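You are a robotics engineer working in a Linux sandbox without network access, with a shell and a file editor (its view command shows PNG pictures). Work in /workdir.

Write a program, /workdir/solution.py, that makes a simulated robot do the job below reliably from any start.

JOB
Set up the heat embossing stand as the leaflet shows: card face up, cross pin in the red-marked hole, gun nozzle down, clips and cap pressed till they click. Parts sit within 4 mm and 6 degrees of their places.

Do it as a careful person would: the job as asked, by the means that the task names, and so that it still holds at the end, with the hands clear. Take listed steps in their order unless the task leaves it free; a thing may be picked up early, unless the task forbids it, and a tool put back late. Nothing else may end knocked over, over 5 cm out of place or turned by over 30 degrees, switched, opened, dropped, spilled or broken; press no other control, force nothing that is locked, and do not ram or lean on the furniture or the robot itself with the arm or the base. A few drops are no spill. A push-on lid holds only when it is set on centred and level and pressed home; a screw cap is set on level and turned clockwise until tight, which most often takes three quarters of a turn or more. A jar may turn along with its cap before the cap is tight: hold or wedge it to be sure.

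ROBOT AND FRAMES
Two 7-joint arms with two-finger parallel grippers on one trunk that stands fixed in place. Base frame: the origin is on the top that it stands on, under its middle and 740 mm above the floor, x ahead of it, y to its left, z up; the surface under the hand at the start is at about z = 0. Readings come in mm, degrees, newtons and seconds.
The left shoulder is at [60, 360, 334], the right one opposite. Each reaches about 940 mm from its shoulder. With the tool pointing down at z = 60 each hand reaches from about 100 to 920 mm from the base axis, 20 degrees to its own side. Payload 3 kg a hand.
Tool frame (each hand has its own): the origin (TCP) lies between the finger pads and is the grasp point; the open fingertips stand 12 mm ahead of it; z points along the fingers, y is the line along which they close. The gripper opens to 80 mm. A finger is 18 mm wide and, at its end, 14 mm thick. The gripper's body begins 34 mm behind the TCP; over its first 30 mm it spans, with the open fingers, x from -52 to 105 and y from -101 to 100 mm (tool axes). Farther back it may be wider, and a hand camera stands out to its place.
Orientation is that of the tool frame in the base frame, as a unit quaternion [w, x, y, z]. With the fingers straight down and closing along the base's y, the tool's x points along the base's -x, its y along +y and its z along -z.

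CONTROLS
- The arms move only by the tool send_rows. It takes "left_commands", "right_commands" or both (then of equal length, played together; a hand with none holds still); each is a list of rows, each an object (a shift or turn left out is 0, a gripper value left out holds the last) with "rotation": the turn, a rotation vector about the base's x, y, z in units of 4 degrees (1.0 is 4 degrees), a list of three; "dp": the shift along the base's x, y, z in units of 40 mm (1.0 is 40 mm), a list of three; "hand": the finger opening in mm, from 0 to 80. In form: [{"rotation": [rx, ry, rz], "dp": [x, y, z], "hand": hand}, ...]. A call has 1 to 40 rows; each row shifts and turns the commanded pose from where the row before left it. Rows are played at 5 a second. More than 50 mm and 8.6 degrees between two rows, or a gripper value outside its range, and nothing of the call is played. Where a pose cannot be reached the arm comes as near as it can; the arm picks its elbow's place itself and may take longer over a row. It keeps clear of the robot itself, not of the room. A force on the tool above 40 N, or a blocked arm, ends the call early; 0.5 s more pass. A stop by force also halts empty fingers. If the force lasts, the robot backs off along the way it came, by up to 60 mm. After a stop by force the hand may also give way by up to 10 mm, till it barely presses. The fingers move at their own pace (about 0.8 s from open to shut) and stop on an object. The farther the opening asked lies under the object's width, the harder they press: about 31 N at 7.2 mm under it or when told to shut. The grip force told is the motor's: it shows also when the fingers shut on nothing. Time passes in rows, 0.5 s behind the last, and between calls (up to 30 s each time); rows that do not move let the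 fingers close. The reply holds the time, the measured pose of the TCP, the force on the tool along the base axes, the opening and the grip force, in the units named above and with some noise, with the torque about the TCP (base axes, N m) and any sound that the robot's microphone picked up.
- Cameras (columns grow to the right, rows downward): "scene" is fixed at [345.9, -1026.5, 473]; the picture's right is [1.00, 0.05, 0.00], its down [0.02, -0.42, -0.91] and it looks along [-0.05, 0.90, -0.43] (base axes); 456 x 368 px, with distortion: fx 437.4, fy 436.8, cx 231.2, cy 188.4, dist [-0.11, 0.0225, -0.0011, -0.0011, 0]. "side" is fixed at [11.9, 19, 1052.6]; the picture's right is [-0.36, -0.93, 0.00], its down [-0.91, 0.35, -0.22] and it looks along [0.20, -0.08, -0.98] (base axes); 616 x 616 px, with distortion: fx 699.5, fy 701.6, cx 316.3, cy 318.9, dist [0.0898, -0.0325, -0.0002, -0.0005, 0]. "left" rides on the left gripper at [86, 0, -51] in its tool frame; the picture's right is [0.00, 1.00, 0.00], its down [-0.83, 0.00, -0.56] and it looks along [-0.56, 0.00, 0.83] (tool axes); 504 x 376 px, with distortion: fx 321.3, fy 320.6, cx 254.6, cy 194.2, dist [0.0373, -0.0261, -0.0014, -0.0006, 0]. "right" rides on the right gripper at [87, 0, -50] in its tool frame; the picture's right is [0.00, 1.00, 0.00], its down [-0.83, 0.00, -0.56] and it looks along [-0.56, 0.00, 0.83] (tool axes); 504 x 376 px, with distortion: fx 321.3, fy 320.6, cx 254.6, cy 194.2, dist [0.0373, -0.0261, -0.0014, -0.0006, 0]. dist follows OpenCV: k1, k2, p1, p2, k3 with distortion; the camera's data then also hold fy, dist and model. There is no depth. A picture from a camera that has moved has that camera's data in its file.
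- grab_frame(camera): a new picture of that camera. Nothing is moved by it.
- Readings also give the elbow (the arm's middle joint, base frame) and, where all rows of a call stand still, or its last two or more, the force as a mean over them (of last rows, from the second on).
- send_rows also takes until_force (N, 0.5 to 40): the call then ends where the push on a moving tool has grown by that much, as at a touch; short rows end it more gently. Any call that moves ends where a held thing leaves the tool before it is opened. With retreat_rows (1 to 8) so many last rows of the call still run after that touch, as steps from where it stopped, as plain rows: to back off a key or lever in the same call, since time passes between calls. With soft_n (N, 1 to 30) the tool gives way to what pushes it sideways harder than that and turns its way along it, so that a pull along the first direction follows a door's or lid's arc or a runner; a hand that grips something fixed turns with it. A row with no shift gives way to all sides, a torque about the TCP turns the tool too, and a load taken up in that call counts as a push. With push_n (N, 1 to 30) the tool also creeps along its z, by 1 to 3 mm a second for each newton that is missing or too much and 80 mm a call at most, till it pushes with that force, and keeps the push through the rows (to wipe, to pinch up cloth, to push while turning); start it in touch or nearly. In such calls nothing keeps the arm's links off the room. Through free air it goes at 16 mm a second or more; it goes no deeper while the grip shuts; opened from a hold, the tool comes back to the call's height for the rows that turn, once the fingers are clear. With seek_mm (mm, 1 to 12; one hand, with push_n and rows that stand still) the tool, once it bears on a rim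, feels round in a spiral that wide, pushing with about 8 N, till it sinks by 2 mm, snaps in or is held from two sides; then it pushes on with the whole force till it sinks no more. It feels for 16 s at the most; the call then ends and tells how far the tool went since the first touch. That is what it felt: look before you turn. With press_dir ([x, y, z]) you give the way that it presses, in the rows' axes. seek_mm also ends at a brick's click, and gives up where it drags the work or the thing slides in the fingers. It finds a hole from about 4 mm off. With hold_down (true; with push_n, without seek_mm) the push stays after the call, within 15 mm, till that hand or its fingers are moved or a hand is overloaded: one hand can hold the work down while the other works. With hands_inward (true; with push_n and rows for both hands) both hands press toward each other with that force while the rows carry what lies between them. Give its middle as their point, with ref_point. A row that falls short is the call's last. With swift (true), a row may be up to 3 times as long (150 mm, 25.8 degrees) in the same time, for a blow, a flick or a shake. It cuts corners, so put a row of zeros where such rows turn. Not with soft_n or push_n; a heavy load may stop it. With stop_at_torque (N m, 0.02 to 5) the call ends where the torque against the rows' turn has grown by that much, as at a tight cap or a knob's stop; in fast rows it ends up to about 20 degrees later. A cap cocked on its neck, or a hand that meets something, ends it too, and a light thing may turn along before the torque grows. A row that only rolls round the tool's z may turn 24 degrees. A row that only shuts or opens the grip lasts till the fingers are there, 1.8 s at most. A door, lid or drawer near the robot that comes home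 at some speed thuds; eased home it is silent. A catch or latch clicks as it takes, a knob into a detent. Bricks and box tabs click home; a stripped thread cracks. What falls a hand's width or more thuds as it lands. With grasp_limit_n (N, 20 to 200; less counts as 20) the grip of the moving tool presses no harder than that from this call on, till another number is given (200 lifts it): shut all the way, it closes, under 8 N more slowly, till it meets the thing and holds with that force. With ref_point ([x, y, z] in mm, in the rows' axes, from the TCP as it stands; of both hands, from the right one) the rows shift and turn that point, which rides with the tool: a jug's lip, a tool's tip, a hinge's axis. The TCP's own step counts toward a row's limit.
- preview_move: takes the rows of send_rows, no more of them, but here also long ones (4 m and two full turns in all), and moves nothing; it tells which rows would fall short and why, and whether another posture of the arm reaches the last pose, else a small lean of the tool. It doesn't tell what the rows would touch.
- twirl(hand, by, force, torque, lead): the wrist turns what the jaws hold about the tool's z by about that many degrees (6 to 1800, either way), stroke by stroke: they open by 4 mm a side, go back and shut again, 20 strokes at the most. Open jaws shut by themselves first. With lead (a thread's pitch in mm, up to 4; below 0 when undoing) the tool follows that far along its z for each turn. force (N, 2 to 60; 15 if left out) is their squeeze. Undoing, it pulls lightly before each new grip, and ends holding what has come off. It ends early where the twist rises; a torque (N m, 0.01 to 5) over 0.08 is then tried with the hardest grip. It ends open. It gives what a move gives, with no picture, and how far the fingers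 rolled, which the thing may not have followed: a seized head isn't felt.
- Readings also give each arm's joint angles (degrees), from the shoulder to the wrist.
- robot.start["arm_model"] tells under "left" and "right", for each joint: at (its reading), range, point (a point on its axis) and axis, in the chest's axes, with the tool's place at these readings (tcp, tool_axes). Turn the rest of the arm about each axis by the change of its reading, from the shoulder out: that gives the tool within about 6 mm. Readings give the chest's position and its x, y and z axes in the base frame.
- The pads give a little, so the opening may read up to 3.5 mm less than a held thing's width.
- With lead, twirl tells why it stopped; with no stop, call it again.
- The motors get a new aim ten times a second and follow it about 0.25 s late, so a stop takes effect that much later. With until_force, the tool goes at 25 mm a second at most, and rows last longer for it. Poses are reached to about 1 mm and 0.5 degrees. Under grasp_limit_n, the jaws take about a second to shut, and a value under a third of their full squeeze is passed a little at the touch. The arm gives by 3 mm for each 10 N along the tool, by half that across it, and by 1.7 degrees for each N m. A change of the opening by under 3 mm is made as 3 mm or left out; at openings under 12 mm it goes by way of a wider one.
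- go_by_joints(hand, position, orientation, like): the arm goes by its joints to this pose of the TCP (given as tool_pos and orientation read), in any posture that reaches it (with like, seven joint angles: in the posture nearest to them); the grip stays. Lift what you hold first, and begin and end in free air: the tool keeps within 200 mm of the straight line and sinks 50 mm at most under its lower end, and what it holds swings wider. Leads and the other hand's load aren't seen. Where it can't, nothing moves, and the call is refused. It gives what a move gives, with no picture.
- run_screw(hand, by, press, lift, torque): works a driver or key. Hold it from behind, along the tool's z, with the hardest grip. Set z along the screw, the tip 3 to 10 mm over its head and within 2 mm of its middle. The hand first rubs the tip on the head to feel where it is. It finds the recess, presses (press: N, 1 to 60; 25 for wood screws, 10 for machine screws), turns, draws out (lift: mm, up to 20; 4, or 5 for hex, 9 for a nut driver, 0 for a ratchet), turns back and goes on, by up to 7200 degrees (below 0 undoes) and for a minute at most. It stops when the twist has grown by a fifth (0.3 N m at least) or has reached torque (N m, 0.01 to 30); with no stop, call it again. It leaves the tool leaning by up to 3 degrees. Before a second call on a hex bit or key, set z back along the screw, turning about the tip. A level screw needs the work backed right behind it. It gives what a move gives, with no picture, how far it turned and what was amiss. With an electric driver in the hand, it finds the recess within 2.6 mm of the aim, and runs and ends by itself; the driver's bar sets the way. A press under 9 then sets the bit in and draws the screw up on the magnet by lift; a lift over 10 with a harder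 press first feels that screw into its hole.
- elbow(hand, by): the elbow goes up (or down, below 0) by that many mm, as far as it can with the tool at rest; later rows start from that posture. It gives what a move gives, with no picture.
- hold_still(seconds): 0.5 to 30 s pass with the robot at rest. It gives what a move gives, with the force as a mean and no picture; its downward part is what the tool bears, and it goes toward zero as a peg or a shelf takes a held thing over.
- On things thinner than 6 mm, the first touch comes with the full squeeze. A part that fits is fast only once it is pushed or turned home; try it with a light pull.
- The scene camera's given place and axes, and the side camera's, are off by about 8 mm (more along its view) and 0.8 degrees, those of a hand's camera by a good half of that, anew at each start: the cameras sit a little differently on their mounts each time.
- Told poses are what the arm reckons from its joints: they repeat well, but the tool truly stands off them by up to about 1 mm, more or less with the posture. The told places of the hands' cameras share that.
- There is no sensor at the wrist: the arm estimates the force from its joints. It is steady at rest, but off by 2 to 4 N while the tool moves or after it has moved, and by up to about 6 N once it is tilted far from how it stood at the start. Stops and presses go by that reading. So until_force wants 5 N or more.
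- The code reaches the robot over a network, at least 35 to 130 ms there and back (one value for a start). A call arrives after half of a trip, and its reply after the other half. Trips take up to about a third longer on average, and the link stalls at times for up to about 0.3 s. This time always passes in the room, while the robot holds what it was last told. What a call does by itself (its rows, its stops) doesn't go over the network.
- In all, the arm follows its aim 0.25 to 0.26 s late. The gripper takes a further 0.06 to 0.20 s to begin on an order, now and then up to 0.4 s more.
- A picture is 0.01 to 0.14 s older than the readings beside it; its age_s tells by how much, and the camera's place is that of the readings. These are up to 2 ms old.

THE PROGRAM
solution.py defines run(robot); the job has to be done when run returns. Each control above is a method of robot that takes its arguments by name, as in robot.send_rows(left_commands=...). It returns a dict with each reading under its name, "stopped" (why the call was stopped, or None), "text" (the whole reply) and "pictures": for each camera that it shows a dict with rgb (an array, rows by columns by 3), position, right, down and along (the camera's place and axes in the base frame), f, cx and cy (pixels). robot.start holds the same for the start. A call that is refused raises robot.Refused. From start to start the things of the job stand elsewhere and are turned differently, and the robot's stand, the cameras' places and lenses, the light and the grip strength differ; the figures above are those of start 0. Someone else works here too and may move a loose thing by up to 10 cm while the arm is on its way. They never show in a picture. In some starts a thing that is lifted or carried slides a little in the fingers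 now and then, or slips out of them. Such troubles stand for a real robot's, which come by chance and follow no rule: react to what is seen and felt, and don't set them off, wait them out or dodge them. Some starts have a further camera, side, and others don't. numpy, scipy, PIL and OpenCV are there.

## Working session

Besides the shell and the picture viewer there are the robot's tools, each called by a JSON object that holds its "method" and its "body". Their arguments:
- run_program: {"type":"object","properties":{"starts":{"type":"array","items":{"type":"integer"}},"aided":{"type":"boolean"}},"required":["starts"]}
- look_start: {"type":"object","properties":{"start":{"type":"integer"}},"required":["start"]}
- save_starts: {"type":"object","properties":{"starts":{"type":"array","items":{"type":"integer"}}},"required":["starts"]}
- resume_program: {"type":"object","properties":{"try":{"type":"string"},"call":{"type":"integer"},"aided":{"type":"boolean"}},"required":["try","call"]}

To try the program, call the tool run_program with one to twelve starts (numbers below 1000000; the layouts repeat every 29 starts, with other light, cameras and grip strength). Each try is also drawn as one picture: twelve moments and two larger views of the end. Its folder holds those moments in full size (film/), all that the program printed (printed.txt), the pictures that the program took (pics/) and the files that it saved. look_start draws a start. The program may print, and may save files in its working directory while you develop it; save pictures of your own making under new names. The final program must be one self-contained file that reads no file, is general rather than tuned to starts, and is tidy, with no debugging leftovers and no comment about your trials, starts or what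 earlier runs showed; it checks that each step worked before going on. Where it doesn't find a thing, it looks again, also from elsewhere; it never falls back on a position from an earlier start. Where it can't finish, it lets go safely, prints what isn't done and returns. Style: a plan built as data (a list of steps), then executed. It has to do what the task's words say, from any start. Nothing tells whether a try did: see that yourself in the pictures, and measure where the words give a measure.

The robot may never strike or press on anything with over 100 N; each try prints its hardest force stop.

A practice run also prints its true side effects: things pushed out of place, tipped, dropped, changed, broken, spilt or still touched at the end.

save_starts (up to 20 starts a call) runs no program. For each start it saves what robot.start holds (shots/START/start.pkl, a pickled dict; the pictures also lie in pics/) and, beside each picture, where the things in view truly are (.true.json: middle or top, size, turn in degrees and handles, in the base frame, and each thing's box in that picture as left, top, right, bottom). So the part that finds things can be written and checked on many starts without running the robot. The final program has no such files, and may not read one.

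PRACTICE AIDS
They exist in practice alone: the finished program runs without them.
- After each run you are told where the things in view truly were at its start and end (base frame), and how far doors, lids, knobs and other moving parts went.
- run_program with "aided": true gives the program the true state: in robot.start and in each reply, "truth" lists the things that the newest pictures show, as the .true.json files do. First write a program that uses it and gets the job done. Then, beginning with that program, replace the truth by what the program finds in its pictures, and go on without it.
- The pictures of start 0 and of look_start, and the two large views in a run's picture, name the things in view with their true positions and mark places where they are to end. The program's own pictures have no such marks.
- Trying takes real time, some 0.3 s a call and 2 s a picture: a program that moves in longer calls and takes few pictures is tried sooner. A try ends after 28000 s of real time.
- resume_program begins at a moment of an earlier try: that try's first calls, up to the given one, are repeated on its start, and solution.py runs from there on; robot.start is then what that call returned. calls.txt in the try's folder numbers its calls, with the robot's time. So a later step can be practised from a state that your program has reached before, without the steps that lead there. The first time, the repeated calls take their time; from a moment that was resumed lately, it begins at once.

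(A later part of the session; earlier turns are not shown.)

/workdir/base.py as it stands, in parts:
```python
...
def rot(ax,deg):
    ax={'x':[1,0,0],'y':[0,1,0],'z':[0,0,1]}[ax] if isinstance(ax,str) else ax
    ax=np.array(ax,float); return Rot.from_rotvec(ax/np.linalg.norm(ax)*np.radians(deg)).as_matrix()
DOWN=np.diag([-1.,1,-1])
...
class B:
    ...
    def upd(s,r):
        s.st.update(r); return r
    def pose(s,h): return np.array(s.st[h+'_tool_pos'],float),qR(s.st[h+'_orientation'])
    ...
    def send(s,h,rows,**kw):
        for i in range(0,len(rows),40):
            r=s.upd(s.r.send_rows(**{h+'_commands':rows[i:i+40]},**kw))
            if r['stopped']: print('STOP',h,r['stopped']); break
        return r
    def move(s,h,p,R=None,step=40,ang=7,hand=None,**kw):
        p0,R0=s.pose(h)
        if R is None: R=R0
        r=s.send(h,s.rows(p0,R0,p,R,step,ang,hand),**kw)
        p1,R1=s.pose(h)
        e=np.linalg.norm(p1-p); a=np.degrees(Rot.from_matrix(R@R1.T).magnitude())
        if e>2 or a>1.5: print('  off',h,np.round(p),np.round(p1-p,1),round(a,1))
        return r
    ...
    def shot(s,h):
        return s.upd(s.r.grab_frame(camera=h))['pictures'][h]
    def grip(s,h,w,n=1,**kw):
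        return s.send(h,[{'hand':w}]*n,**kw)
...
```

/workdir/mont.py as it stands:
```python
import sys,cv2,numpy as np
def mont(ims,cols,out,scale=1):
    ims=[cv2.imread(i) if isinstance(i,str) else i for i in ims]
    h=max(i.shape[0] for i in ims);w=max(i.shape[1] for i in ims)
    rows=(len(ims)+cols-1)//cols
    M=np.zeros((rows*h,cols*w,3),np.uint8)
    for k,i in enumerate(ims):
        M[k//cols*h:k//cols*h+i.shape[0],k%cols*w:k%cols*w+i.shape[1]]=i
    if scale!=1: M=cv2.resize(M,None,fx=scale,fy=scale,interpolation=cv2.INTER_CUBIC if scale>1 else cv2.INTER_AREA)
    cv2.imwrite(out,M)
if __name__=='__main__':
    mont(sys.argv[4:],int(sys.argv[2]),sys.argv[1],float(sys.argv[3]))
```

View /workdir/v/a.png

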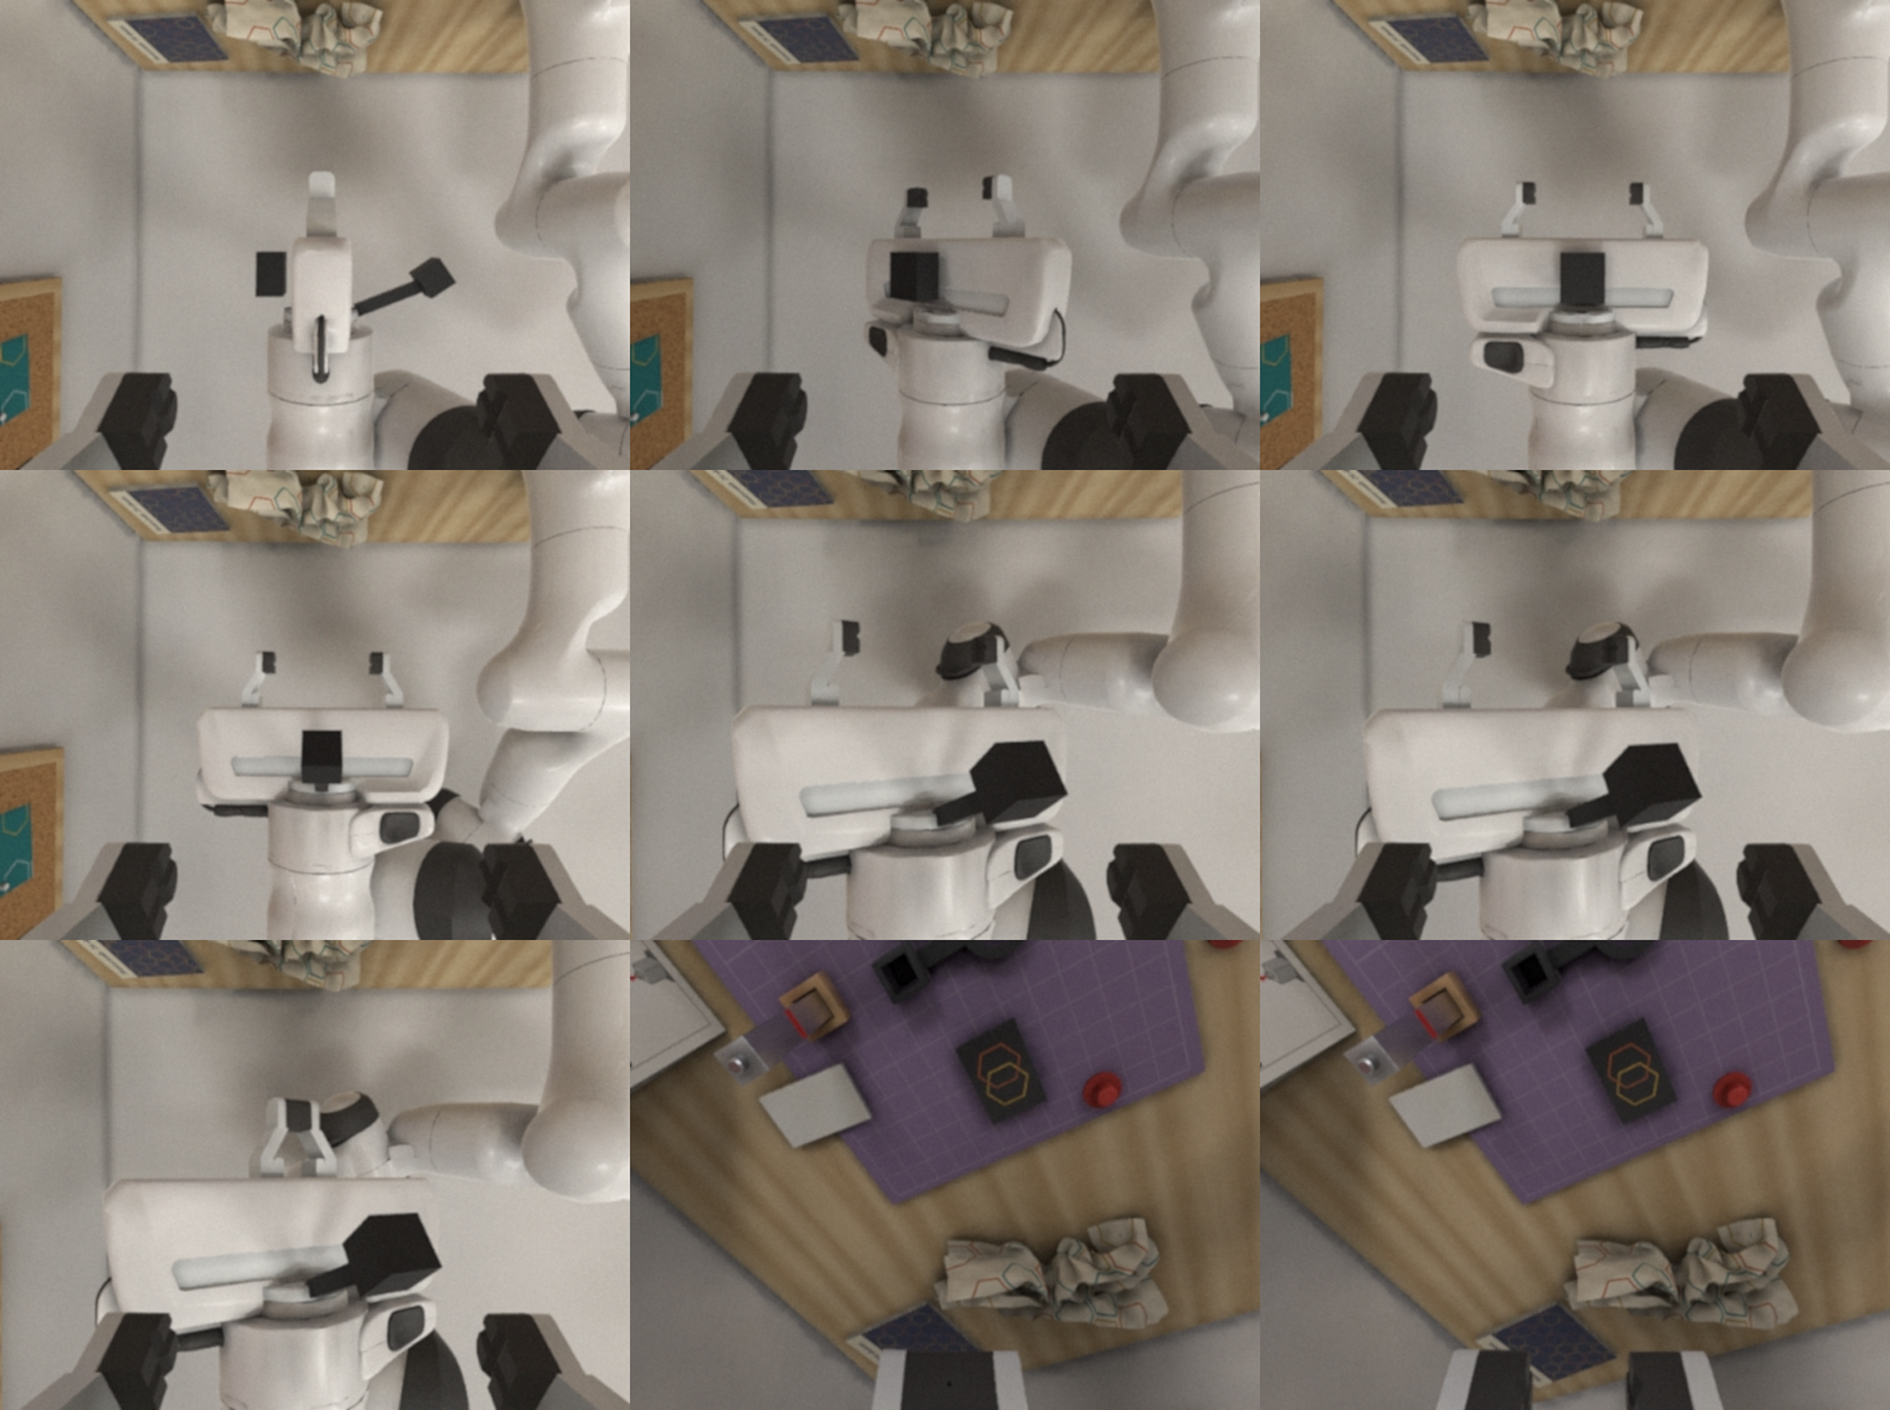

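```bash
cd /workdir; cat > meas.py <<'E'
# offline measuring tools
import numpy as np, cv2, json, glob
from scipy.spatial.transform import Rotation as Rot
from scipy.optimize import least_squares
def load(f):
    j=json.load(open(f[:-4]+'.json')); j['rgb']=cv2.imread(f)[:,:,::-1].copy()
    R=np.array([j['right'],j['down'],j['along']]).T; u,_,v=np.linalg.svd(R); j['R']=u@v; j['p']=np.array(j['position']); j['name']=f
    return j
def pic(run,n): return load(glob.glob(f'runs/{run}*/pics/{n:03d}_*.png')[0])
def cam(j,c):
    return j['R']@Rot.from_rotvec(np.radians(c[3:6])).as_matrix(), j['p']+j['R']@c[:3]
def proj(j,c,P):
    R,p=cam(j,c); X=(np.atleast_2d(P)-p)@R; x=X[:,0]/X[:,2]; y=X[:,1]/X[:,2]
    k1,k2,p1,p2,k3=j['dist']; r2=x*x+y*y; s=1+k1*r2+k2*r2*r2
    return np.c_[j['f']*(x*s+2*p1*x*y+p2*(r2+2*x*x))+j['cx'], j['fy']*(y*s+p1*(r2+2*y*y)+2*p2*x*y)+j['cy']]
def ortho(j,c,z,x0,x1,y0,y1,s=6):
    xs=np.arange(x1,x0,-1/s); ys=np.arange(y1,y0,-1/s); X,Y=np.meshgrid(xs,ys,indexing='ij')
    uv=proj(j,c,np.c_[X.ravel(),Y.ravel(),np.full(X.size,z)]).astype(np.float32).reshape(*X.shape,2)
    return cv2.remap(j['rgb'],uv[...,0],uv[...,1],cv2.INTER_CUBIC)
E
cat > geo.py <<'E'
import numpy as np, cv2
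from scipy.spatial.transform import Rotation as Rot
def unit(v): return v/np.maximum(np.linalg.norm(v,axis=-1,keepdims=True),1e-9)
class Solid:
    def __init__(s,rnd,x,y,z0,z1,a,b,hole=0,bevel=0,show='tbs'):
        s.round=rnd; s.c=np.array([x,y,0.]); s.z0=z0; s.z1=z1; s.a=a/2; s.b=b/2; s.hole=hole/2; s.bevel=bevel; s.show=show
    def across(s,o,d,a,b):
        if s.round:
            A=(d[:,:2]**2).sum(1)+1e-12; B=(o[:,:2]*d[:,:2]).sum(1); D=B*B-A*((o[:,:2]**2).sum(1)-min(a,b)**2)
            q=np.sqrt(np.maximum(D,0)); return (-B-q)/A,(-B+q)/A
        t0=(-np.array([a,b])-o[:,:2])/d[:,:2]; t1=(np.array([a,b])-o[:,:2])/d[:,:2]
        return np.minimum(t0,t1).max(1),np.maximum(t0,t1).min(1)
    def blocks(s,o,d,shrink=0.25):
        o=o-s.c; d=np.where(abs(d)<1e-9,1e-9,d); e=shrink+0.45*s.bevel
        ta=(s.z0+e-o[:,2])/d[:,2]; tb=(s.z1-e-o[:,2])/d[:,2]
        t0,t1=s.across(o,d,s.a-e,s.b-e)
        t0=np.maximum(np.maximum(t0,np.minimum(ta,tb)),0); t1=np.minimum(np.minimum(t1,np.maximum(ta,tb)),1)
        hit=t1>t0
        if s.hole:
            h0,h1=s.across(o,d,s.hole+shrink,s.hole+shrink); hit&=~((h0<=t0)&(h1>=t1))
        return hit
E
python3 - <<'E'
import sys; sys.path.insert(0,'/workdir')
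from meas import *
from mont import mont
c=np.zeros(6)
ims=[]
for n in (7,9):
    j=pic('005',n); im=ortho(j,c,21,300,460,-320,-80,6)[:,:,::-1]; ims.append(im)
mont(ims,1,'v/a.png')
E
```

```text
(no output)
```

```bash
cd /workdir; cat > geo.py <<'E'
import numpy as np, cv2
from scipy.spatial.transform import Rotation as Rot
UP=np.array([0,0,1.])
def unit(v): return v/np.maximum(np.linalg.norm(v,axis=-1,keepdims=True),1e-9)
class Solid:
    def __init__(s,rnd,x,y,z0,z1,a,b,hole=0,bevel=0,show='tbs',n=None):
        s.round=rnd; s.c=np.array([x,y,0.]); s.z0=z0; s.z1=z1; s.a=a/2; s.b=b/2; s.hole=hole/2; s.bevel=bevel; s.show=show; s.n=n
    def across(s,o,d,a,b):
        if s.round:
            A=(d[:,:2]**2).sum(1)+1e-12; B=(o[:,:2]*d[:,:2]).sum(1); D=B*B-A*((o[:,:2]**2).sum(1)-min(a,b)**2)
            q=np.sqrt(np.maximum(D,0)); return (-B-q)/A,(-B+q)/A
        t0=(-np.array([a,b])-o[:,:2])/d[:,:2]; t1=(np.array([a,b])-o[:,:2])/d[:,:2]
        return np.minimum(t0,t1).max(1),np.maximum(t0,t1).min(1)
    def blocks(s,o,d,shrink=0.2):
        o=o-s.c; d=np.where(abs(d)<1e-9,1e-9,d); e=shrink+0.35*s.bevel
        ta=(s.z0+e-o[:,2])/d[:,2]; tb=(s.z1-e-o[:,2])/d[:,2]
        t0,t1=s.across(o,d,s.a-e,s.b-e)
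        t0=np.maximum(np.maximum(t0,np.minimum(ta,tb)),0); t1=np.minimum(np.minimum(t1,np.maximum(ta,tb)),1)
        hit=t1>t0
        if s.hole:
            h0,h1=s.across(o,d,s.hole+shrink,s.hole+shrink); hit&=~((h0<=t0)&(h1>=t1))
        return hit
    def outline(s,a,b,z):
        n=s.n or 32
        if s.round:
            t=np.arange(n)*2*np.pi/n; N=np.c_[np.cos(t),np.sin(t),0*t]; return s.c+a*N+z*UP,N
        k=np.linspace(-.8,.8,n//4); o=np.ones_like(k)
        P=np.vstack([np.c_[a*o,b*k],np.c_[-a*o,b*k],np.c_[a*k,b*o],np.c_[a*k,-b*o]])
        N=np.repeat([[1.,0,0],[-1,0,0],[0,1,0],[0,-1,0]],len(k),0)
        return s.c+np.c_[P,np.full(len(P),z)],N
    def edges(s,eye):
        out=[]
        for key,z,r,up in (('t',s.z1,s.b,1),('b',s.z0,s.a,-1)):
            if key in s.show:
                P,N=s.outline(*((r,r) if s.round else (s.a,s.b)),z); out.append((P,N,np.tile(up*UP,(len(P),1)),s.bevel))
                if s.hole:
                    P,N=s.outline(s.hole,s.hole,z); out.append((P,-N,np.tile(up*UP,(len(P),1)),0))
        res=[]
        for P,A,B,bv in out:
            T=np.cross(A,B); ray=eye-P
            rim=((A*ray).sum(1)>0)!=((B*ray).sum(1)>0)
            if bv:
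                m=unit(np.cross(T,ray)); m*=np.sign((m*(A+B)).sum(1))[:,None]
                P=P+bv*(np.where(rim[:,None],m,unit(A+B))-A-B)
            res.append((P,T,rim|(bv<1)))
        if 's' in s.show:
            k=np.linspace(.15,.85,6)[:,None]; z=(s.z0+k*(s.z1-s.z0))*UP
            if s.round:
                e=eye-s.c; slope=(s.b-s.a)/(s.z1-s.z0); r=s.a+slope*(e[2]-s.z0)
                h=np.arccos(np.clip(r/np.hypot(e[0],e[1]),-1,1))
                for t in np.arctan2(e[1],e[0])+np.array([h,-h]):
                    N=np.array([np.cos(t),np.sin(t),0])
                    res.append((s.c+z+(s.a+k*(s.b-s.a))*N,np.tile(unit(UP+slope*N),(6,1)),np.full(6,0.05<h<3.1)))
            else:
                for sx in (-1,1):
                    for sy in (-1,1):
                        res.append((s.c+z+[sx*s.a,sy*s.b,0],np.tile(UP,(6,1)),np.full(6,True)))
        return [np.concatenate(x) for x in zip(*res)]
def box(x,y,z0,z1,a,b,**k): return Solid(False,x,y,z0,z1,a,b,**k)
def tube(x,y,z0,z1,a,b=None,**k): return Solid(True,x,y,z0,z1,a,b or a,**k)
def sample(solids,eye):
    P,T,ok=[np.concatenate(x) for x in zip(*[s.edges(eye) for s in solids if s.show])]
    for s in solids: ok&=~s.blocks(P,eye-P)
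    return P,T,ok
def search(img,uv,n,R):
    k=np.arange(-R-2,R+2.01,0.5); t=n[:,::-1]*[1,-1]
    prof=0
    for o in (-1.5,0,1.5):
        q=(uv[:,None]+k[None,:,None]*n[:,None]+o*t[:,None]).astype(np.float32)
        prof=prof+cv2.remap(img,q[...,0],q[...,1],cv2.INTER_CUBIC,borderMode=cv2.BORDER_REPLICATE)/3
    g=np.linalg.norm(prof[:,6:]+prof[:,5:-1]+prof[:,4:-2]-prof[:,2:-4]-prof[:,1:-5]-prof[:,:-6],axis=2)/3; k=k[3:-3]
    peak=(g[:,1:-1]>=g[:,2:])&(g[:,1:-1]>=g[:,:-2])
    i=np.argmax(peak*g[:,1:-1]*np.exp(-.5*(k[1:-1]/(0.7*R))**2),1)+1; r=np.arange(len(g))
    a,b,c=g[r,i-1],g[r,i],g[r,i+1]
    return k[i]+np.clip(0.25*(a-c)/np.minimum(a-2*b+c,-1e-6),-.25,.25), b*peak[r,i-1]
E
cat > shape.py <<'E'
from meas import *
from geo import *
from mont import mont
def Tm(p):
    return Rot.from_rotvec(np.radians(p[3:6])).as_matrix(),np.array(p[:3])
def finger_mask(uv): return (uv[:,1]>265)&(abs(uv[:,0]-252)>100)|(uv[:,0]<6)|(uv[:,0]>497)|(uv[:,1]<6)|(uv[:,1]>369)
def fit(par,free,scene,views,Rs=(10,6,4,3,2,2),sig=None,thr=8):
    "scene(par)-> list of (solids,R,p); views: list of (pic,camkey)"
    par=dict(par); x0=np.array([par[k] for k in free],float)
    def pts(par,j,key):
        c=np.array([par[key+str(i)] for i in range(6)]); _,eye=cam(j,c); out=[]
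        jj=dict(j); jj['f']=j['f']*(1+par.get(key+'f',0)/100); jj['fy']=j['fy']*(1+par.get(key+'f',0)/100)
        for solids,R,p in scene(par):
            P,T,ok=sample(solids,(eye-p)@R); out.append((P@R.T+p,T@R.T,ok))
        P,T,ok=[np.concatenate(x) for x in zip(*out)]
        uv=proj(jj,c,P); t=unit(proj(jj,c,P+0.1*T)-uv); n=t[:,::-1]*[1,-1]
        dep=(P-eye)@j['R'][:,2]
        return uv,n,ok&~finger_mask(uv)&(dep>30)&(np.linalg.norm(((P-eye)@j['R'])[:,:2],axis=1)<1.1*dep)
    for R in Rs:
        obs=[]
        for j,key in views:
            uv,n,ok=pts(par,j,key); d,g=search(j['rgb'].astype(np.float32),np.where(ok[:,None],uv,0),n,R)
            ok&=g>thr; obs.append((ok,(uv+d[:,None]*n)[ok],n[ok],np.minimum(1,g[ok]/25)))
        def res(x):
            q=dict(par); q.update(zip(free,x))
            r=[((pts(q,j,key)[0][ok]-tg)*n).sum(1)*w for (j,key),(ok,tg,n,w) in zip(views,obs)]
            return np.concatenate(r+[(x-x0)*0.1])
        s=least_squares(res,[par[k] for k in free],loss='cauchy',f_scale=max(0.4,R/5),max_nfev=6,diff_step=None,x_scale=1.0)
        par.update(zip(free,s.x))
    r=res(s.x); cov=np.linalg.inv(s.jac.T@s.jac)
    print('n',len(r),'med',np.median(abs(r)).round(3)); print(' '.join(f'{k}={par[k]:.2f}±{0.4*cov[i,i]**.5:.2f}' for i,k in enumerate(free)))
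    ims=[]
    for j,key in views:
        uv,n,ok=pts(par,j,key); 
        if ok.sum()<3: continue
        lo=np.maximum(uv[ok].min(0)-15,0).astype(int); hi=np.minimum(uv[ok].max(0)+15,[504,376]).astype(int); S=620/max(hi-lo)
        im=(255*(j['rgb'][lo[1]:hi[1],lo[0]:hi[0],::-1]/255.)**.7).astype(np.uint8); im=cv2.resize(im,None,fx=S,fy=S,interpolation=cv2.INTER_CUBIC)
        for q in uv[ok]: cv2.circle(im,tuple(((q-lo+.5)*S*4-2).astype(int)),5,(0,255,0),-1,cv2.LINE_AA,2)
        ims.append(im)
    return par,ims
def cams(*keys): return {k+str(i):0 for k in keys for i in range(6)}
def base(p):
    S=[box(0,0,0,p['h'],150,230,bevel=p['bv'],n=64),box(p['cx'],p['cy'],p['h'],p['ch'],p['co'],p['co'],hole=p['ci'],show='ts')]
    for k in (-1,0,1): S.append(tube(k*p['rs'],p['ry'],p['h'],p['rh'],p['ro'],hole=p['ri']))
    for k in (-1,1):
        y=p['ty']+k*p['sy']
        S+=[box(p['tx'],p['ty']+k*p['by'],p['h'],p['bh'],p['ba'],p['bb'],show='t',n=16),tube(p['tx'],y,p['bh'],p['sh'],p['sd'],show='t',n=20),tube(p['tx'],y,p['sh'],p['ph'],p['pd'],show='t',n=8)]
        for m in (-1,1): S.append(box(p['tx']+m*p['ux'],p['ty']+k*p['uy'],p['h'],p['uh'],3,12,show='t',n=8))
    return S
BP=dict(h=12,bv=0.5,cx=48,cy=35,ch=44,co=31.5,ci=21.5,rs=50,ry=-86,rh=21,ro=41,ri=32,tx=-28,ty=35,sy=53,by=53,bh=17,ba=40,bb=16,sh=22,sd=16,ph=29,pd=6,ux=31,uy=36,uh=15)
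E
cat > s1.py <<'E'
from shape import *
import pickle
A=[(pic('005',n),'a') for n in (5,7,9,11,14,16,19)]
fs=sorted(glob.glob('runs/006*/pics/*right.png'))[1:8]
Bv=[(load(f),'b') for f in fs]
par={**BP,**cams('a','b'),'x':430,'y':-100,'z':9,'w':0,'af':0,'bf':0}
sc=lambda p:[(base(p),Rot.from_euler('z',p['w'],degrees=True).as_matrix(),np.array([p['x'],p['y'],p['z']]))]
par,ims=fit(par,list(cams('b')),sc,Bv,Rs=(12,8,5,3))
par,ims=fit(par,list(cams('b'))+list('xyzw'),sc,Bv,Rs=(4,3,2))
mont(ims,3,'v/a.png')
par.update(x=380,y=-200,z=9,w=0)
par,ims=fit(par,list(cams('a')),sc,A,Rs=(12,8,5,3))
par,ims=fit(par,list(cams('a'))+list('xyzw'),sc,A,Rs=(4,3,2))
par,ims=fit(par,list(cams('a'))+list('xyzw')+list(BP),sc,A,Rs=(4,3,2,2))
mont(ims,3,'v/b.png')
pickle.dump(par,open('v/par.pkl','wb'))
E
time python3 s1.py
```

```text
n 3928 med 0.636
b0=-2.20±0.20 b1=-2.64±0.19 b2=-5.61±0.06 b3=-0.18±0.04 b4=-0.13±0.04 b5=0.07±0.01
n 3758 med 0.488
b0=-4.84±0.28 b1=-2.13±0.22 b2=-6.17±0.11 b3=-0.20±0.04 b4=0.42±0.05 b5=-1.31±0.12 x=430.47±0.03 y=-99.52±0.03 z=10.51±0.09 w=1.33±0.12
n 2482 med 0.726
a0=3.64±0.08 a1=4.65±0.08 a2=-7.03±0.04 a3=-0.64±0.02 a4=-0.01±0.02 a5=-0.03±0.01
n 2439 med 0.622
a0=2.71±0.11 a1=6.72±0.11 a2=-9.01±0.08 a3=-0.36±0.03 a4=0.20±0.03 a5=-0.00±0.02 x=380.58±0.05 y=-199.92±0.07 z=10.43±0.07 w=0.00±0.02
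n 2579 med 0.185
a0=3.20±0.07 a1=6.20±0.08 a2=-8.31±0.06 a3=-0.35±0.02 a4=0.06±0.01 a5=0.05±0.01 x=380.41±0.05 y=-200.70±0.08 z=11.17±0.53 w=-0.10±0.02 h=11.23±0.54 bv=2.34±0.16 cx=47.99±0.06 cy=35.43±0.08 ch=39.67±0.54 co=32.75±0.07 ci=20.46±0.06 rs=50.03±0.02 ry=-85.55±0.07 rh=18.96±0.53 ro=42.07±0.03 ri=33.11±0.03 tx=-28.16±0.04 ty=35.37±0.08 sy=52.98±0.03 by=52.84±0.04 bh=16.52±0.54 ba=39.45±0.09 bb=16.00±0.08 sh=22.34±0.54 sd=16.00±0.04 ph=29.12±0.55 pd=5.78±0.10 ux=30.61±0.04 uy=35.53±0.06 uh=14.31±0.54
real	0m42.474s
user	0m51.305s
sys	0m0.098s
```

View /workdir/v/b.png

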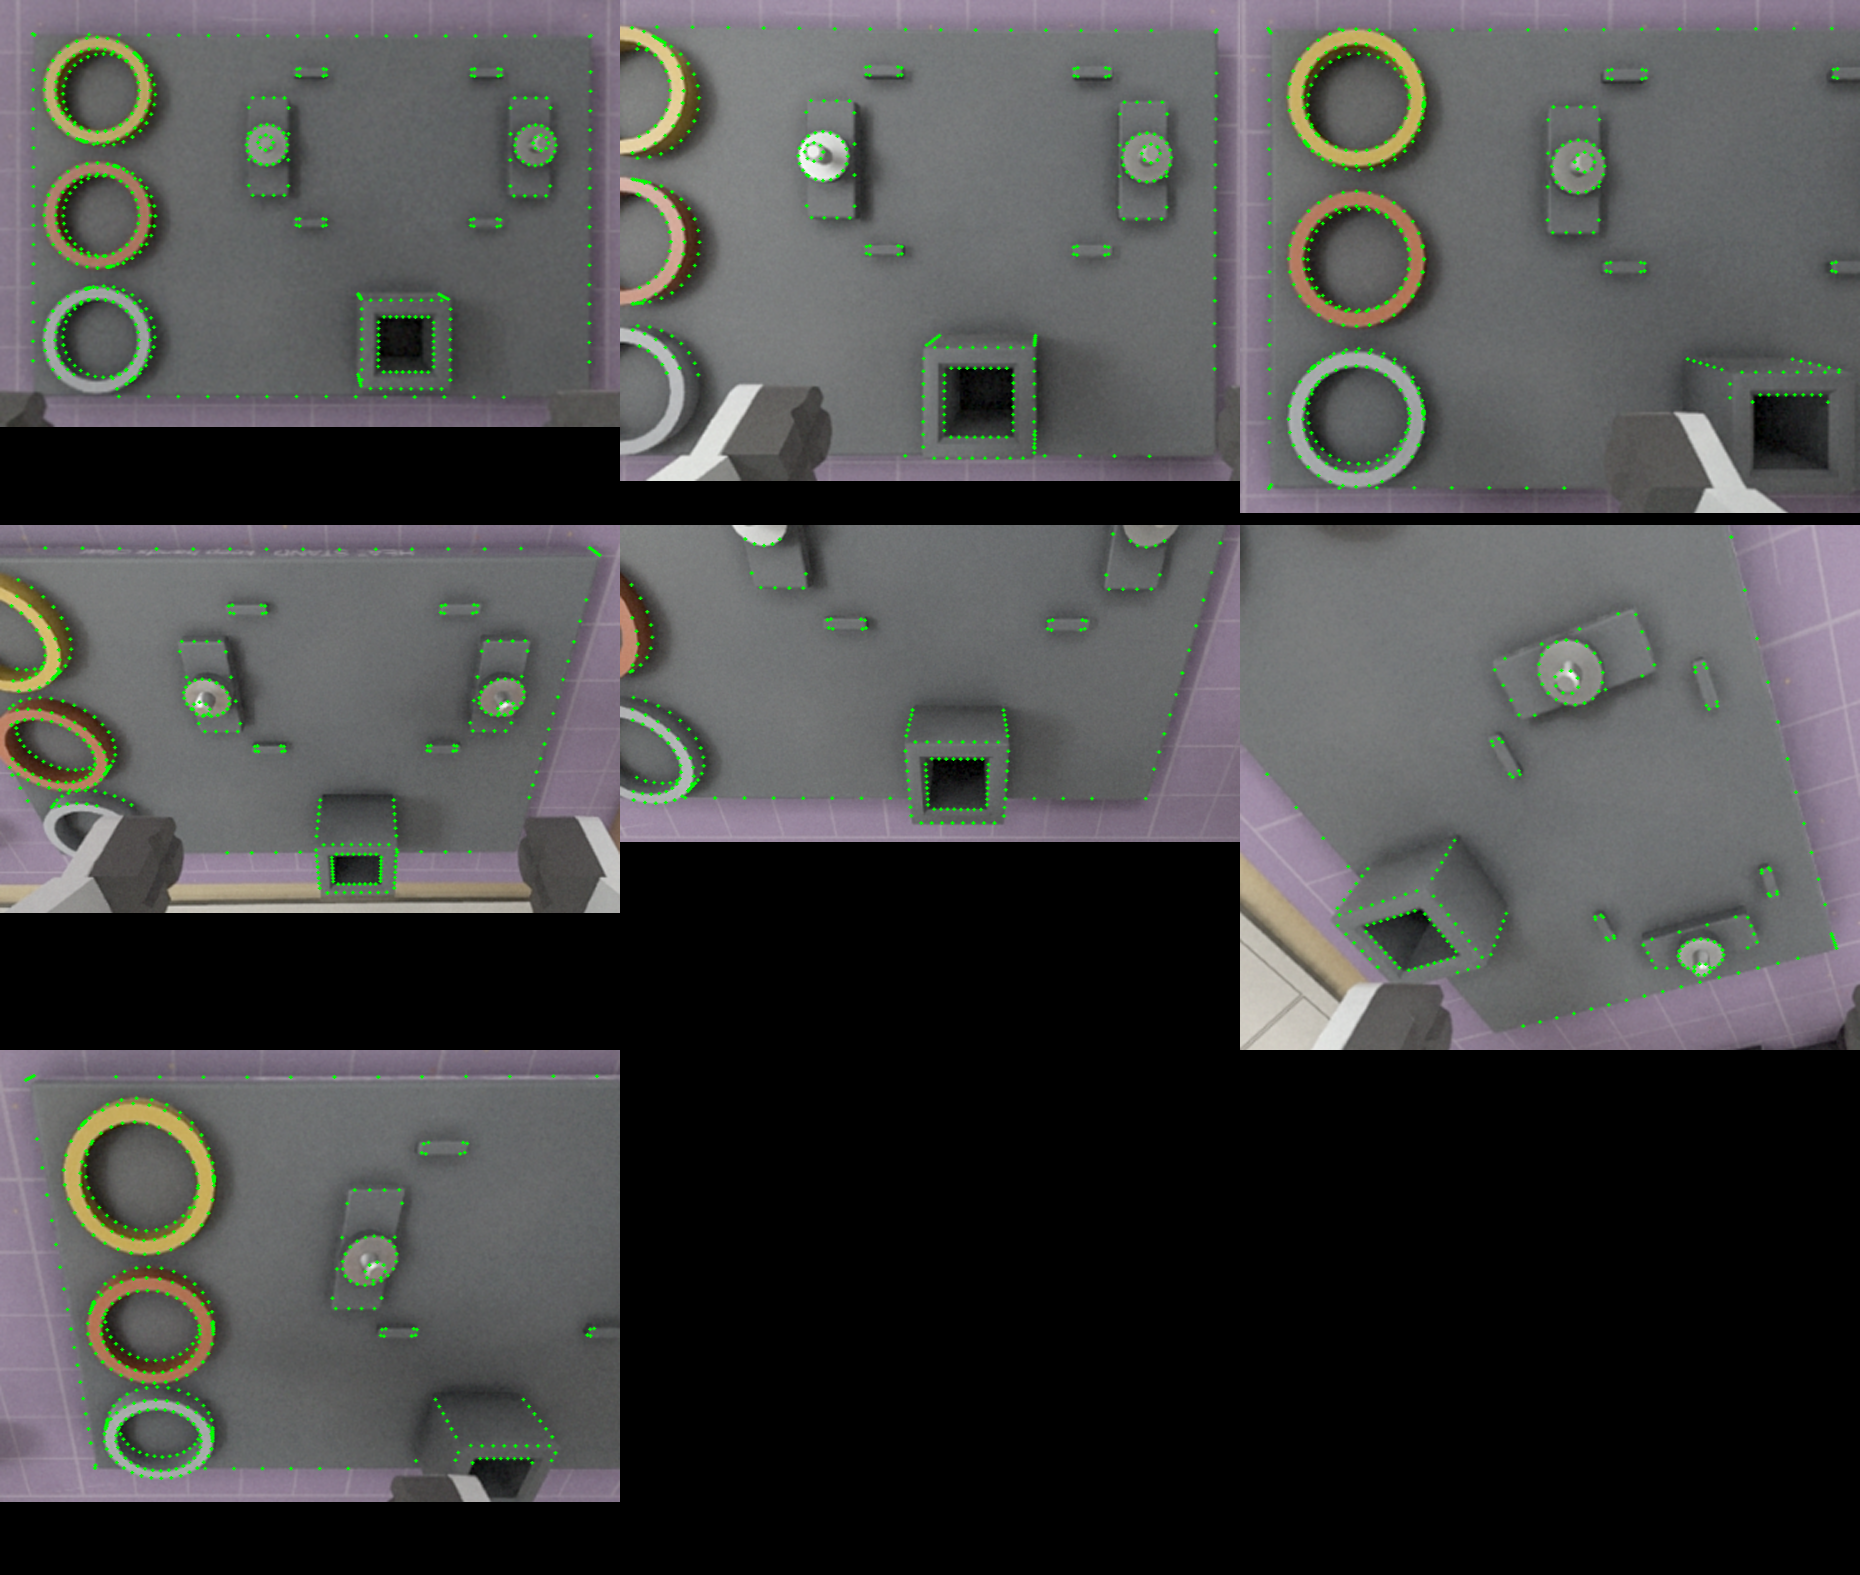

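```bash
cd /workdir; python3 - <<'E'
from meas import *
from mont import mont
def z(j,x0,y0,w,h,S):
    im=(255*(j['rgb'][y0:y0+h,x0:x0+w,::-1]/255.)**.7).astype(np.uint8); im=cv2.resize(im,None,fx=S,fy=S,interpolation=cv2.INTER_CUBIC)
    for x in range((x0+9)//10*10,x0+w,10): cv2.putText(im,str(x),(int((x-x0+.5)*S)-10,12),0,.35,(0,0,255)); cv2.line(im,(int((x-x0+.5)*S),14),(int((x-x0+.5)*S),22),(0,0,255))
    for y in range((y0+9)//10*10,y0+h,10): cv2.putText(im,str(y),(0,int((y-y0+.5)*S)+3),0,.35,(0,0,255)); cv2.line(im,(24,int((y-y0+.5)*S)),(32,int((y-y0+.5)*S)),(0,0,255))
    return im
mont([z(pic('005',47),0,256,150,120,6),z(pic('005',47),350,256,150,120,6),z(pic('005',14),180,110,150,120,6),z(pic('006',32),180,125,150,120,6)],2,'v/a.png')
E
```

```text
(no output)
```

View /workdir/v/a.png

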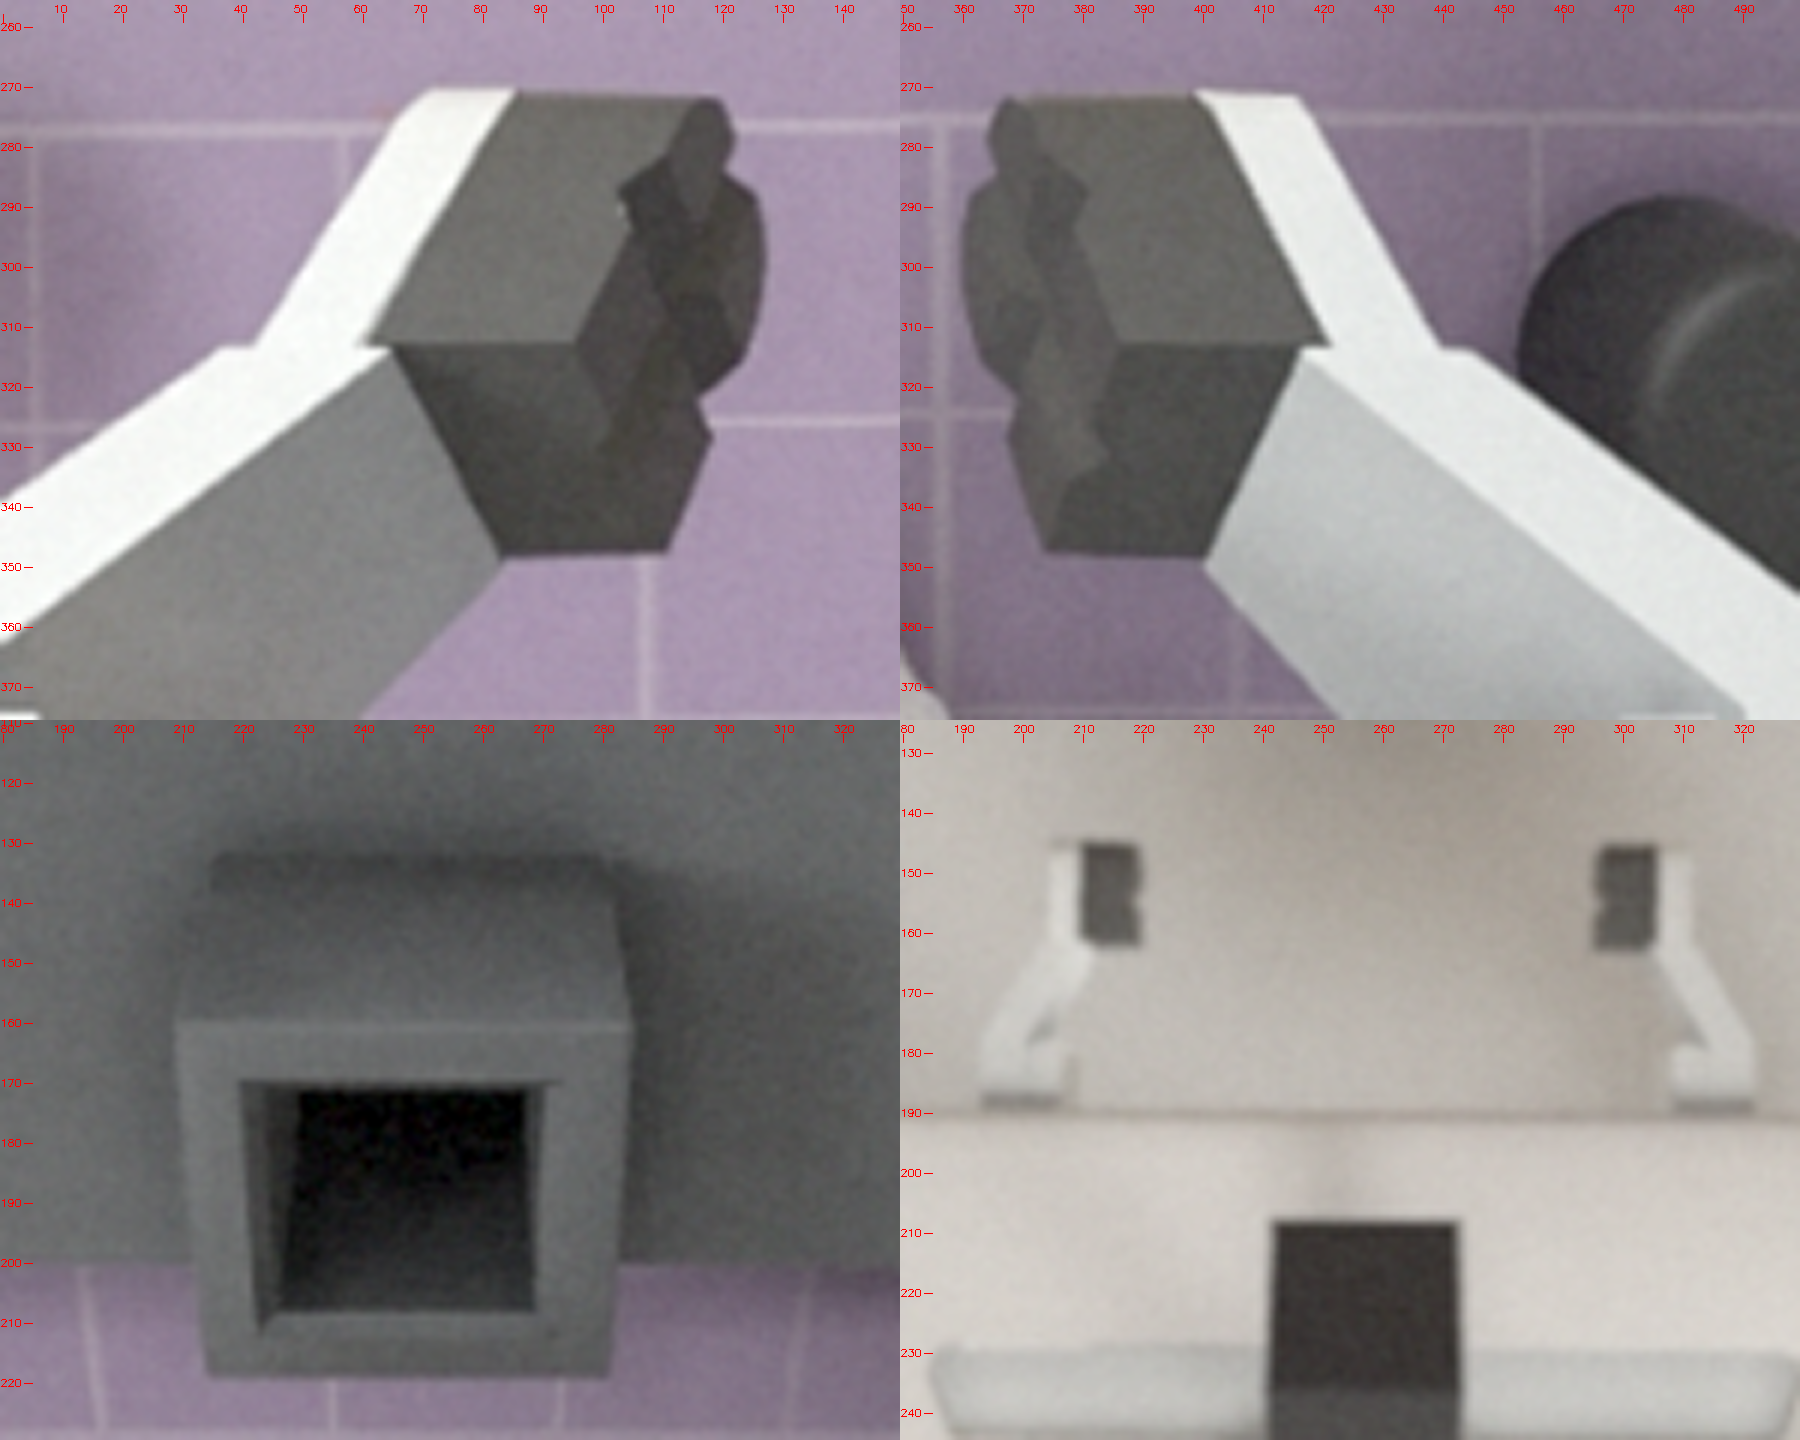

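```bash
cd /workdir; cat >> base.py <<'E'
    def say(s,h,tag=''):
        t=s.st; extra=[l for l in t['text'].split('\n') if not l.startswith(('left_','right_','t:','chest'))]
        print(tag,'t',t['t'],t[h+'_tool_pos'],'F',t[h+'_contact_force'],'M',t[h+'_wrist_torque'],'gap',t[h+'_finger_gap'],t[h+'_finger_force'],extra)
    def tr(s,*names):
        s.upd(s.r.grab_frame(camera='scene'))
        for t in s.st['truth']:
            if any(n in t['name'] for n in names): print('   T',t['name'],t['centre'],t['yaw'],t['tilt'],t['foot_top_z'])
def Z(yaw,tilt=0): return rot('z',yaw)@rot('y',tilt)@DOWN
E
cat base.py > solution.py; cat >> solution.py <<'E'
def run(robot):
    b=B(robot)
    T={t['name']:np.array(t['centre']) for t in robot.start['truth']}
    B0=T['stand base']*[1,1,0]
    h='left'
    print(robot.preview_move(left_commands=[{'dp':[-8,0,-5]},{'dp':[-2,2,0]},{'rotation':[0,0,40]}]))
    b.move('right',[400,-400,300])
    b.move(h,[549,155,230],Z(0))
    for g in (60,40,20,0,72): b.grip(h,g,5); b.shot(h); b.say(h,'gap')
    b.move(h,[549,155,230],Z(-5))
    b.move(h,[549,155,60]); b.move(h,[549,155,22.5],step=10); b.say(h,'down')
    b.grip(h,0,grasp_limit_n=40); b.say(h,'grip'); b.shot(h)
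    b.move(h,[549,155,190]); b.say(h,'up'); b.shot(h)
    P=B0+[-28,35,0]
    b.move(h,P+[0,0,190],Z(-90)); b.move(h,P+[0,0,55]); b.shot(h); b.tr('tile')
    b.move(h,P+[0,0,30],step=2,until_force=6); b.say(h,'touch')
    b.grip(h,68,3); b.move(h,P+[0,0,110]); b.shot(h); b.tr('tile','base')
    C=T['powdered card']*[1,1,0]
    b.move(h,P+[0,0,190]);b.move(h,C+[0,0,190]); b.move(h,C+[0,0,60]); b.move(h,C+[0,0,28.5],step=10)
    b.grip(h,0,grasp_limit_n=20); b.say(h,'grip card'); b.shot(h)
    b.move(h,C+[0,0,190]); b.move(h,P+[0,0,190]); b.move(h,P+[0,0,55]); b.shot(h); b.tr('card')
    b.move(h,P+[0,0,35],step=2,until_force=6); b.say(h,'touch')
    b.grip(h,68,3); b.move(h,P+[0,0,110]); b.shot(h); b.tr('tile','card')
    b.move(h,P+[0,0,190])
    C=np.array([306,264,0])
    b.move(h,C+[0,0,190],Z(-30),hand=45); b.move(h,C+[0,0,60]); b.move(h,C+[0,0,26.5],step=10); b.say(h,'at clip')
    b.grip(h,0,grasp_limit_n=60); b.say(h,'grip clip'); b.shot(h)
    P=B0+[-28,-18,0]
    b.move(h,C+[0,0,190]); b.move(h,P+[0,0,190],Z(0)); b.move(h,P+[0,0,70]); b.shot(h); b.tr('clip')
    b.move(h,P+[0,0,40],step=1,until_force=6); b.say(h,'touch');b.tr('clip')
    for f in (10,15,20,30):
        b.send(h,[{}]*8,push_n=f); b.say(h,'push%d'%f)
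    b.tr('clip')
    b.move(h,b.pose(h)[0]+[0,0,6],step=1,until_force=5); b.say(h,'pull')
    b.grip(h,45,3); b.move(h,P+[0,0,110]); b.shot(h); b.tr('clip','card','base')
E
```

```text
(no output)
```

{"method": "run_program", "body": {"starts": [1], "aided": true}}

```text
start 1: the program ran to its end; ended at 85 s after 68 calls; force stops 0; side effects: none; picture: runs/007_start1/film.png
truly, at the start (base frame, mm): gold powder pot middle [225.0, -139.0, 28.0], turned -62.0 degrees; copper powder pot middle [235.0, -192.0, 28.0], turned -88.0 degrees; silver powder pot middle [164.0, -110.0, 19.0], turned 80.0 degrees; white tile middle [549.0, 155.0, 13.0], turned 175.0 degrees; powdered card middle [380.0, 205.0, 20.0], turned -90.0 degrees; square column middle [490.0, 85.0, 88.0], turned -90.0 degrees; cross pin middle [406.0, -288.0, 18.0], turned 152.0 degrees; holder arm middle [372.0, 95.0, 25.0], turned -90.0 degrees; cordless heat gun middle [496.0, -360.0, 32.0], turned -180.0 degrees; red clip middle [184.0, 184.0, 9.0], turned 178.0 degrees; red clip middle [306.0, 264.0, 18.0], turned 46.0 degrees; column cap middle [251.0, 53.0, 17.0], turned 21.0 degrees; heat stand leaflet middle [676.0, -145.0, 133.0], turned -89.0 degrees; napkin middle [431.0, 461.0, 27.0], its own corners [[329.0, 567.0, 45.0], [367.0, 430.0, 0.0], [522.0, 366.0, 8.0], [581.0, 447.0, 15.0]], 23% lying open; stand base middle [430.0, -100.0, 31.0], turned -90.0 degrees; purple project board middle [385.0, -100.0, 16.0], turned -90.0 degrees
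truly, at the end (base frame, mm): gold powder pot middle [225.0, -139.0, 28.0], turned -62.0 degrees; copper powder pot middle [235.0, -192.0, 28.0], turned -88.0 degrees; silver powder pot middle [164.0, -110.0, 19.0], turned 80.0 degrees; white tile middle [403.0, -64.0, 30.0], turned 89.0 degrees; powdered card middle [402.0, -65.0, 35.0], turned -90.0 degrees; square column middle [490.0, 85.0, 88.0], turned -90.0 degrees; cross pin middle [406.0, -288.0, 18.0], turned 155.0 degrees; holder arm middle [372.0, 95.0, 25.0], turned -90.0 degrees; cordless heat gun middle [496.0, -360.0, 32.0], turned -180.0 degrees; red clip middle [184.0, 184.0, 9.0], turned 178.0 degrees; red clip middle [402.0, -118.0, 44.0], turned 76.0 degrees; column cap middle [251.0, 53.0, 17.0], turned 21.0 degrees; stand base middle [430.0, -100.0, 31.0], turned -90.0 degrees; purple project board middle [385.0, -100.0, 16.0], turned -90.0 degrees; heat stand leaflet middle [676.0, -145.0, 133.0], turned -89.0 degrees
.0]"]
grip clip t 60.1 [305.8, 263.6, 26.4] F [0.9, 1.2, -0.2] M [-0.09, 0.15, 0.11] gap 16.6 37.0 ["left joints allow a turn about the tool's z of: [10.0, -190.0]"]
   T red clip [184.0, 184.0, 9.0] 178.0 0 [0.0, 18.0]
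   T red clip [402.0, -118.0, 62.0] 76.0 0 [53.0, 71.0]
STOP left stopped in row 14 (left hand): the force on the tool changed by as much as was asked; the commanded pose now lies on the row's line, as far along as the tool got
  off left [ 402. -118.   40.] [ 0.  -0.9 18.7] 0.0
touch t 71.0 [402.0, -118.9, 58.7] F [0.9, 1.5, 1.0] M [-0.09, 0.12, 0.06] gap 16.6 36.9 ["left joints allow a turn about the tool's z of: [250.0, 0.0]", "stopped in row 14 (left hand): the force on the tool changed by as much as was asked; the commanded pose now lies on the row's line, as far along as the tool got"]
   T red clip [184.0, 184.0, 9.0] 178.0 0 [0.0, 18.0]
   T red clip [402.0, -119.0, 50.0] 76.0 0 [41.0, 59.0]
push10 t 73.5 [402.0, -118.9, 58.6] F [-1.1, 3.3, 8.1] M [-0.03, 0.16, 0.06] gap 16.6 37.7 ["left joints allow a turn about the tool's z of: [250.0, 0.0]"]
push15 t 75.7 [402.6, -118.5, 52.8] F [-3.5, 5.0, 16.3] M [0.09, 0.2, 0.16] gap 16.6 37.0 ["left joints allow a turn about the tool's z of: [250.0, 0.0]"]
push20 t 78.0 [402.6, -118.5, 52.8] F [-2.6, 4.5, 20.4] M [0.09, 0.18, 0.15] gap 16.6 37.6 ["left joints allow a turn about the tool's z of: [250.0, 0.0]"]
push30 t 80.2 [402.6, -118.2, 51.0] F [-7.1, 10.3, 29.0] M [0.2, 0.18, 0.19] gap 16.6 37.3 ["left joints allow a turn about the tool's z of: [250.0, 0.0]", 'heard: snap']
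   T red clip [184.0, 184.0, 9.0] 178.0 0 [0.0, 18.0]
   T red clip [402.0, -118.0, 44.0] 76.0 0 [34.0, 53.0]
STOP left stopped in row 1 (left hand): the force on the tool changed by as much as was asked; the commanded pose now lies on the row's line, as far along as the tool got
  off left [ 403. -118.   57.] [ 0.   0.1 -6.1] 0.2
pull t 81.3 [402.6, -118.1, 50.9] F [0.1, 1.0, 4.9] M [0.07, 0.16, 0.17] gap 16.6 37.3 ["left joints allow a turn about the tool's z of: [250.0, 0.0]", "stopped in row 1 (left hand): the force on the tool changed by as much as was asked; the commanded pose now lies on the row's line, as far along as the tool got"]
  off left [ 402. -118.  110.] [ -0.7  -0.3 -10.4] 0.2
   T powdered card [402.0, -65.0, 35.0] -90.0 4 [31.0, 40.0]
   T red clip [184.0, 184.0, 9.0] 178.0 0 [0.0, 18.0]
   T red clip [402.0, -118.0, 44.0] 76.0 0 [35.0, 53.0]
   T stand base [430.0, -100.0, 31.0] -90.0 0 [9.0, 53.0]
```

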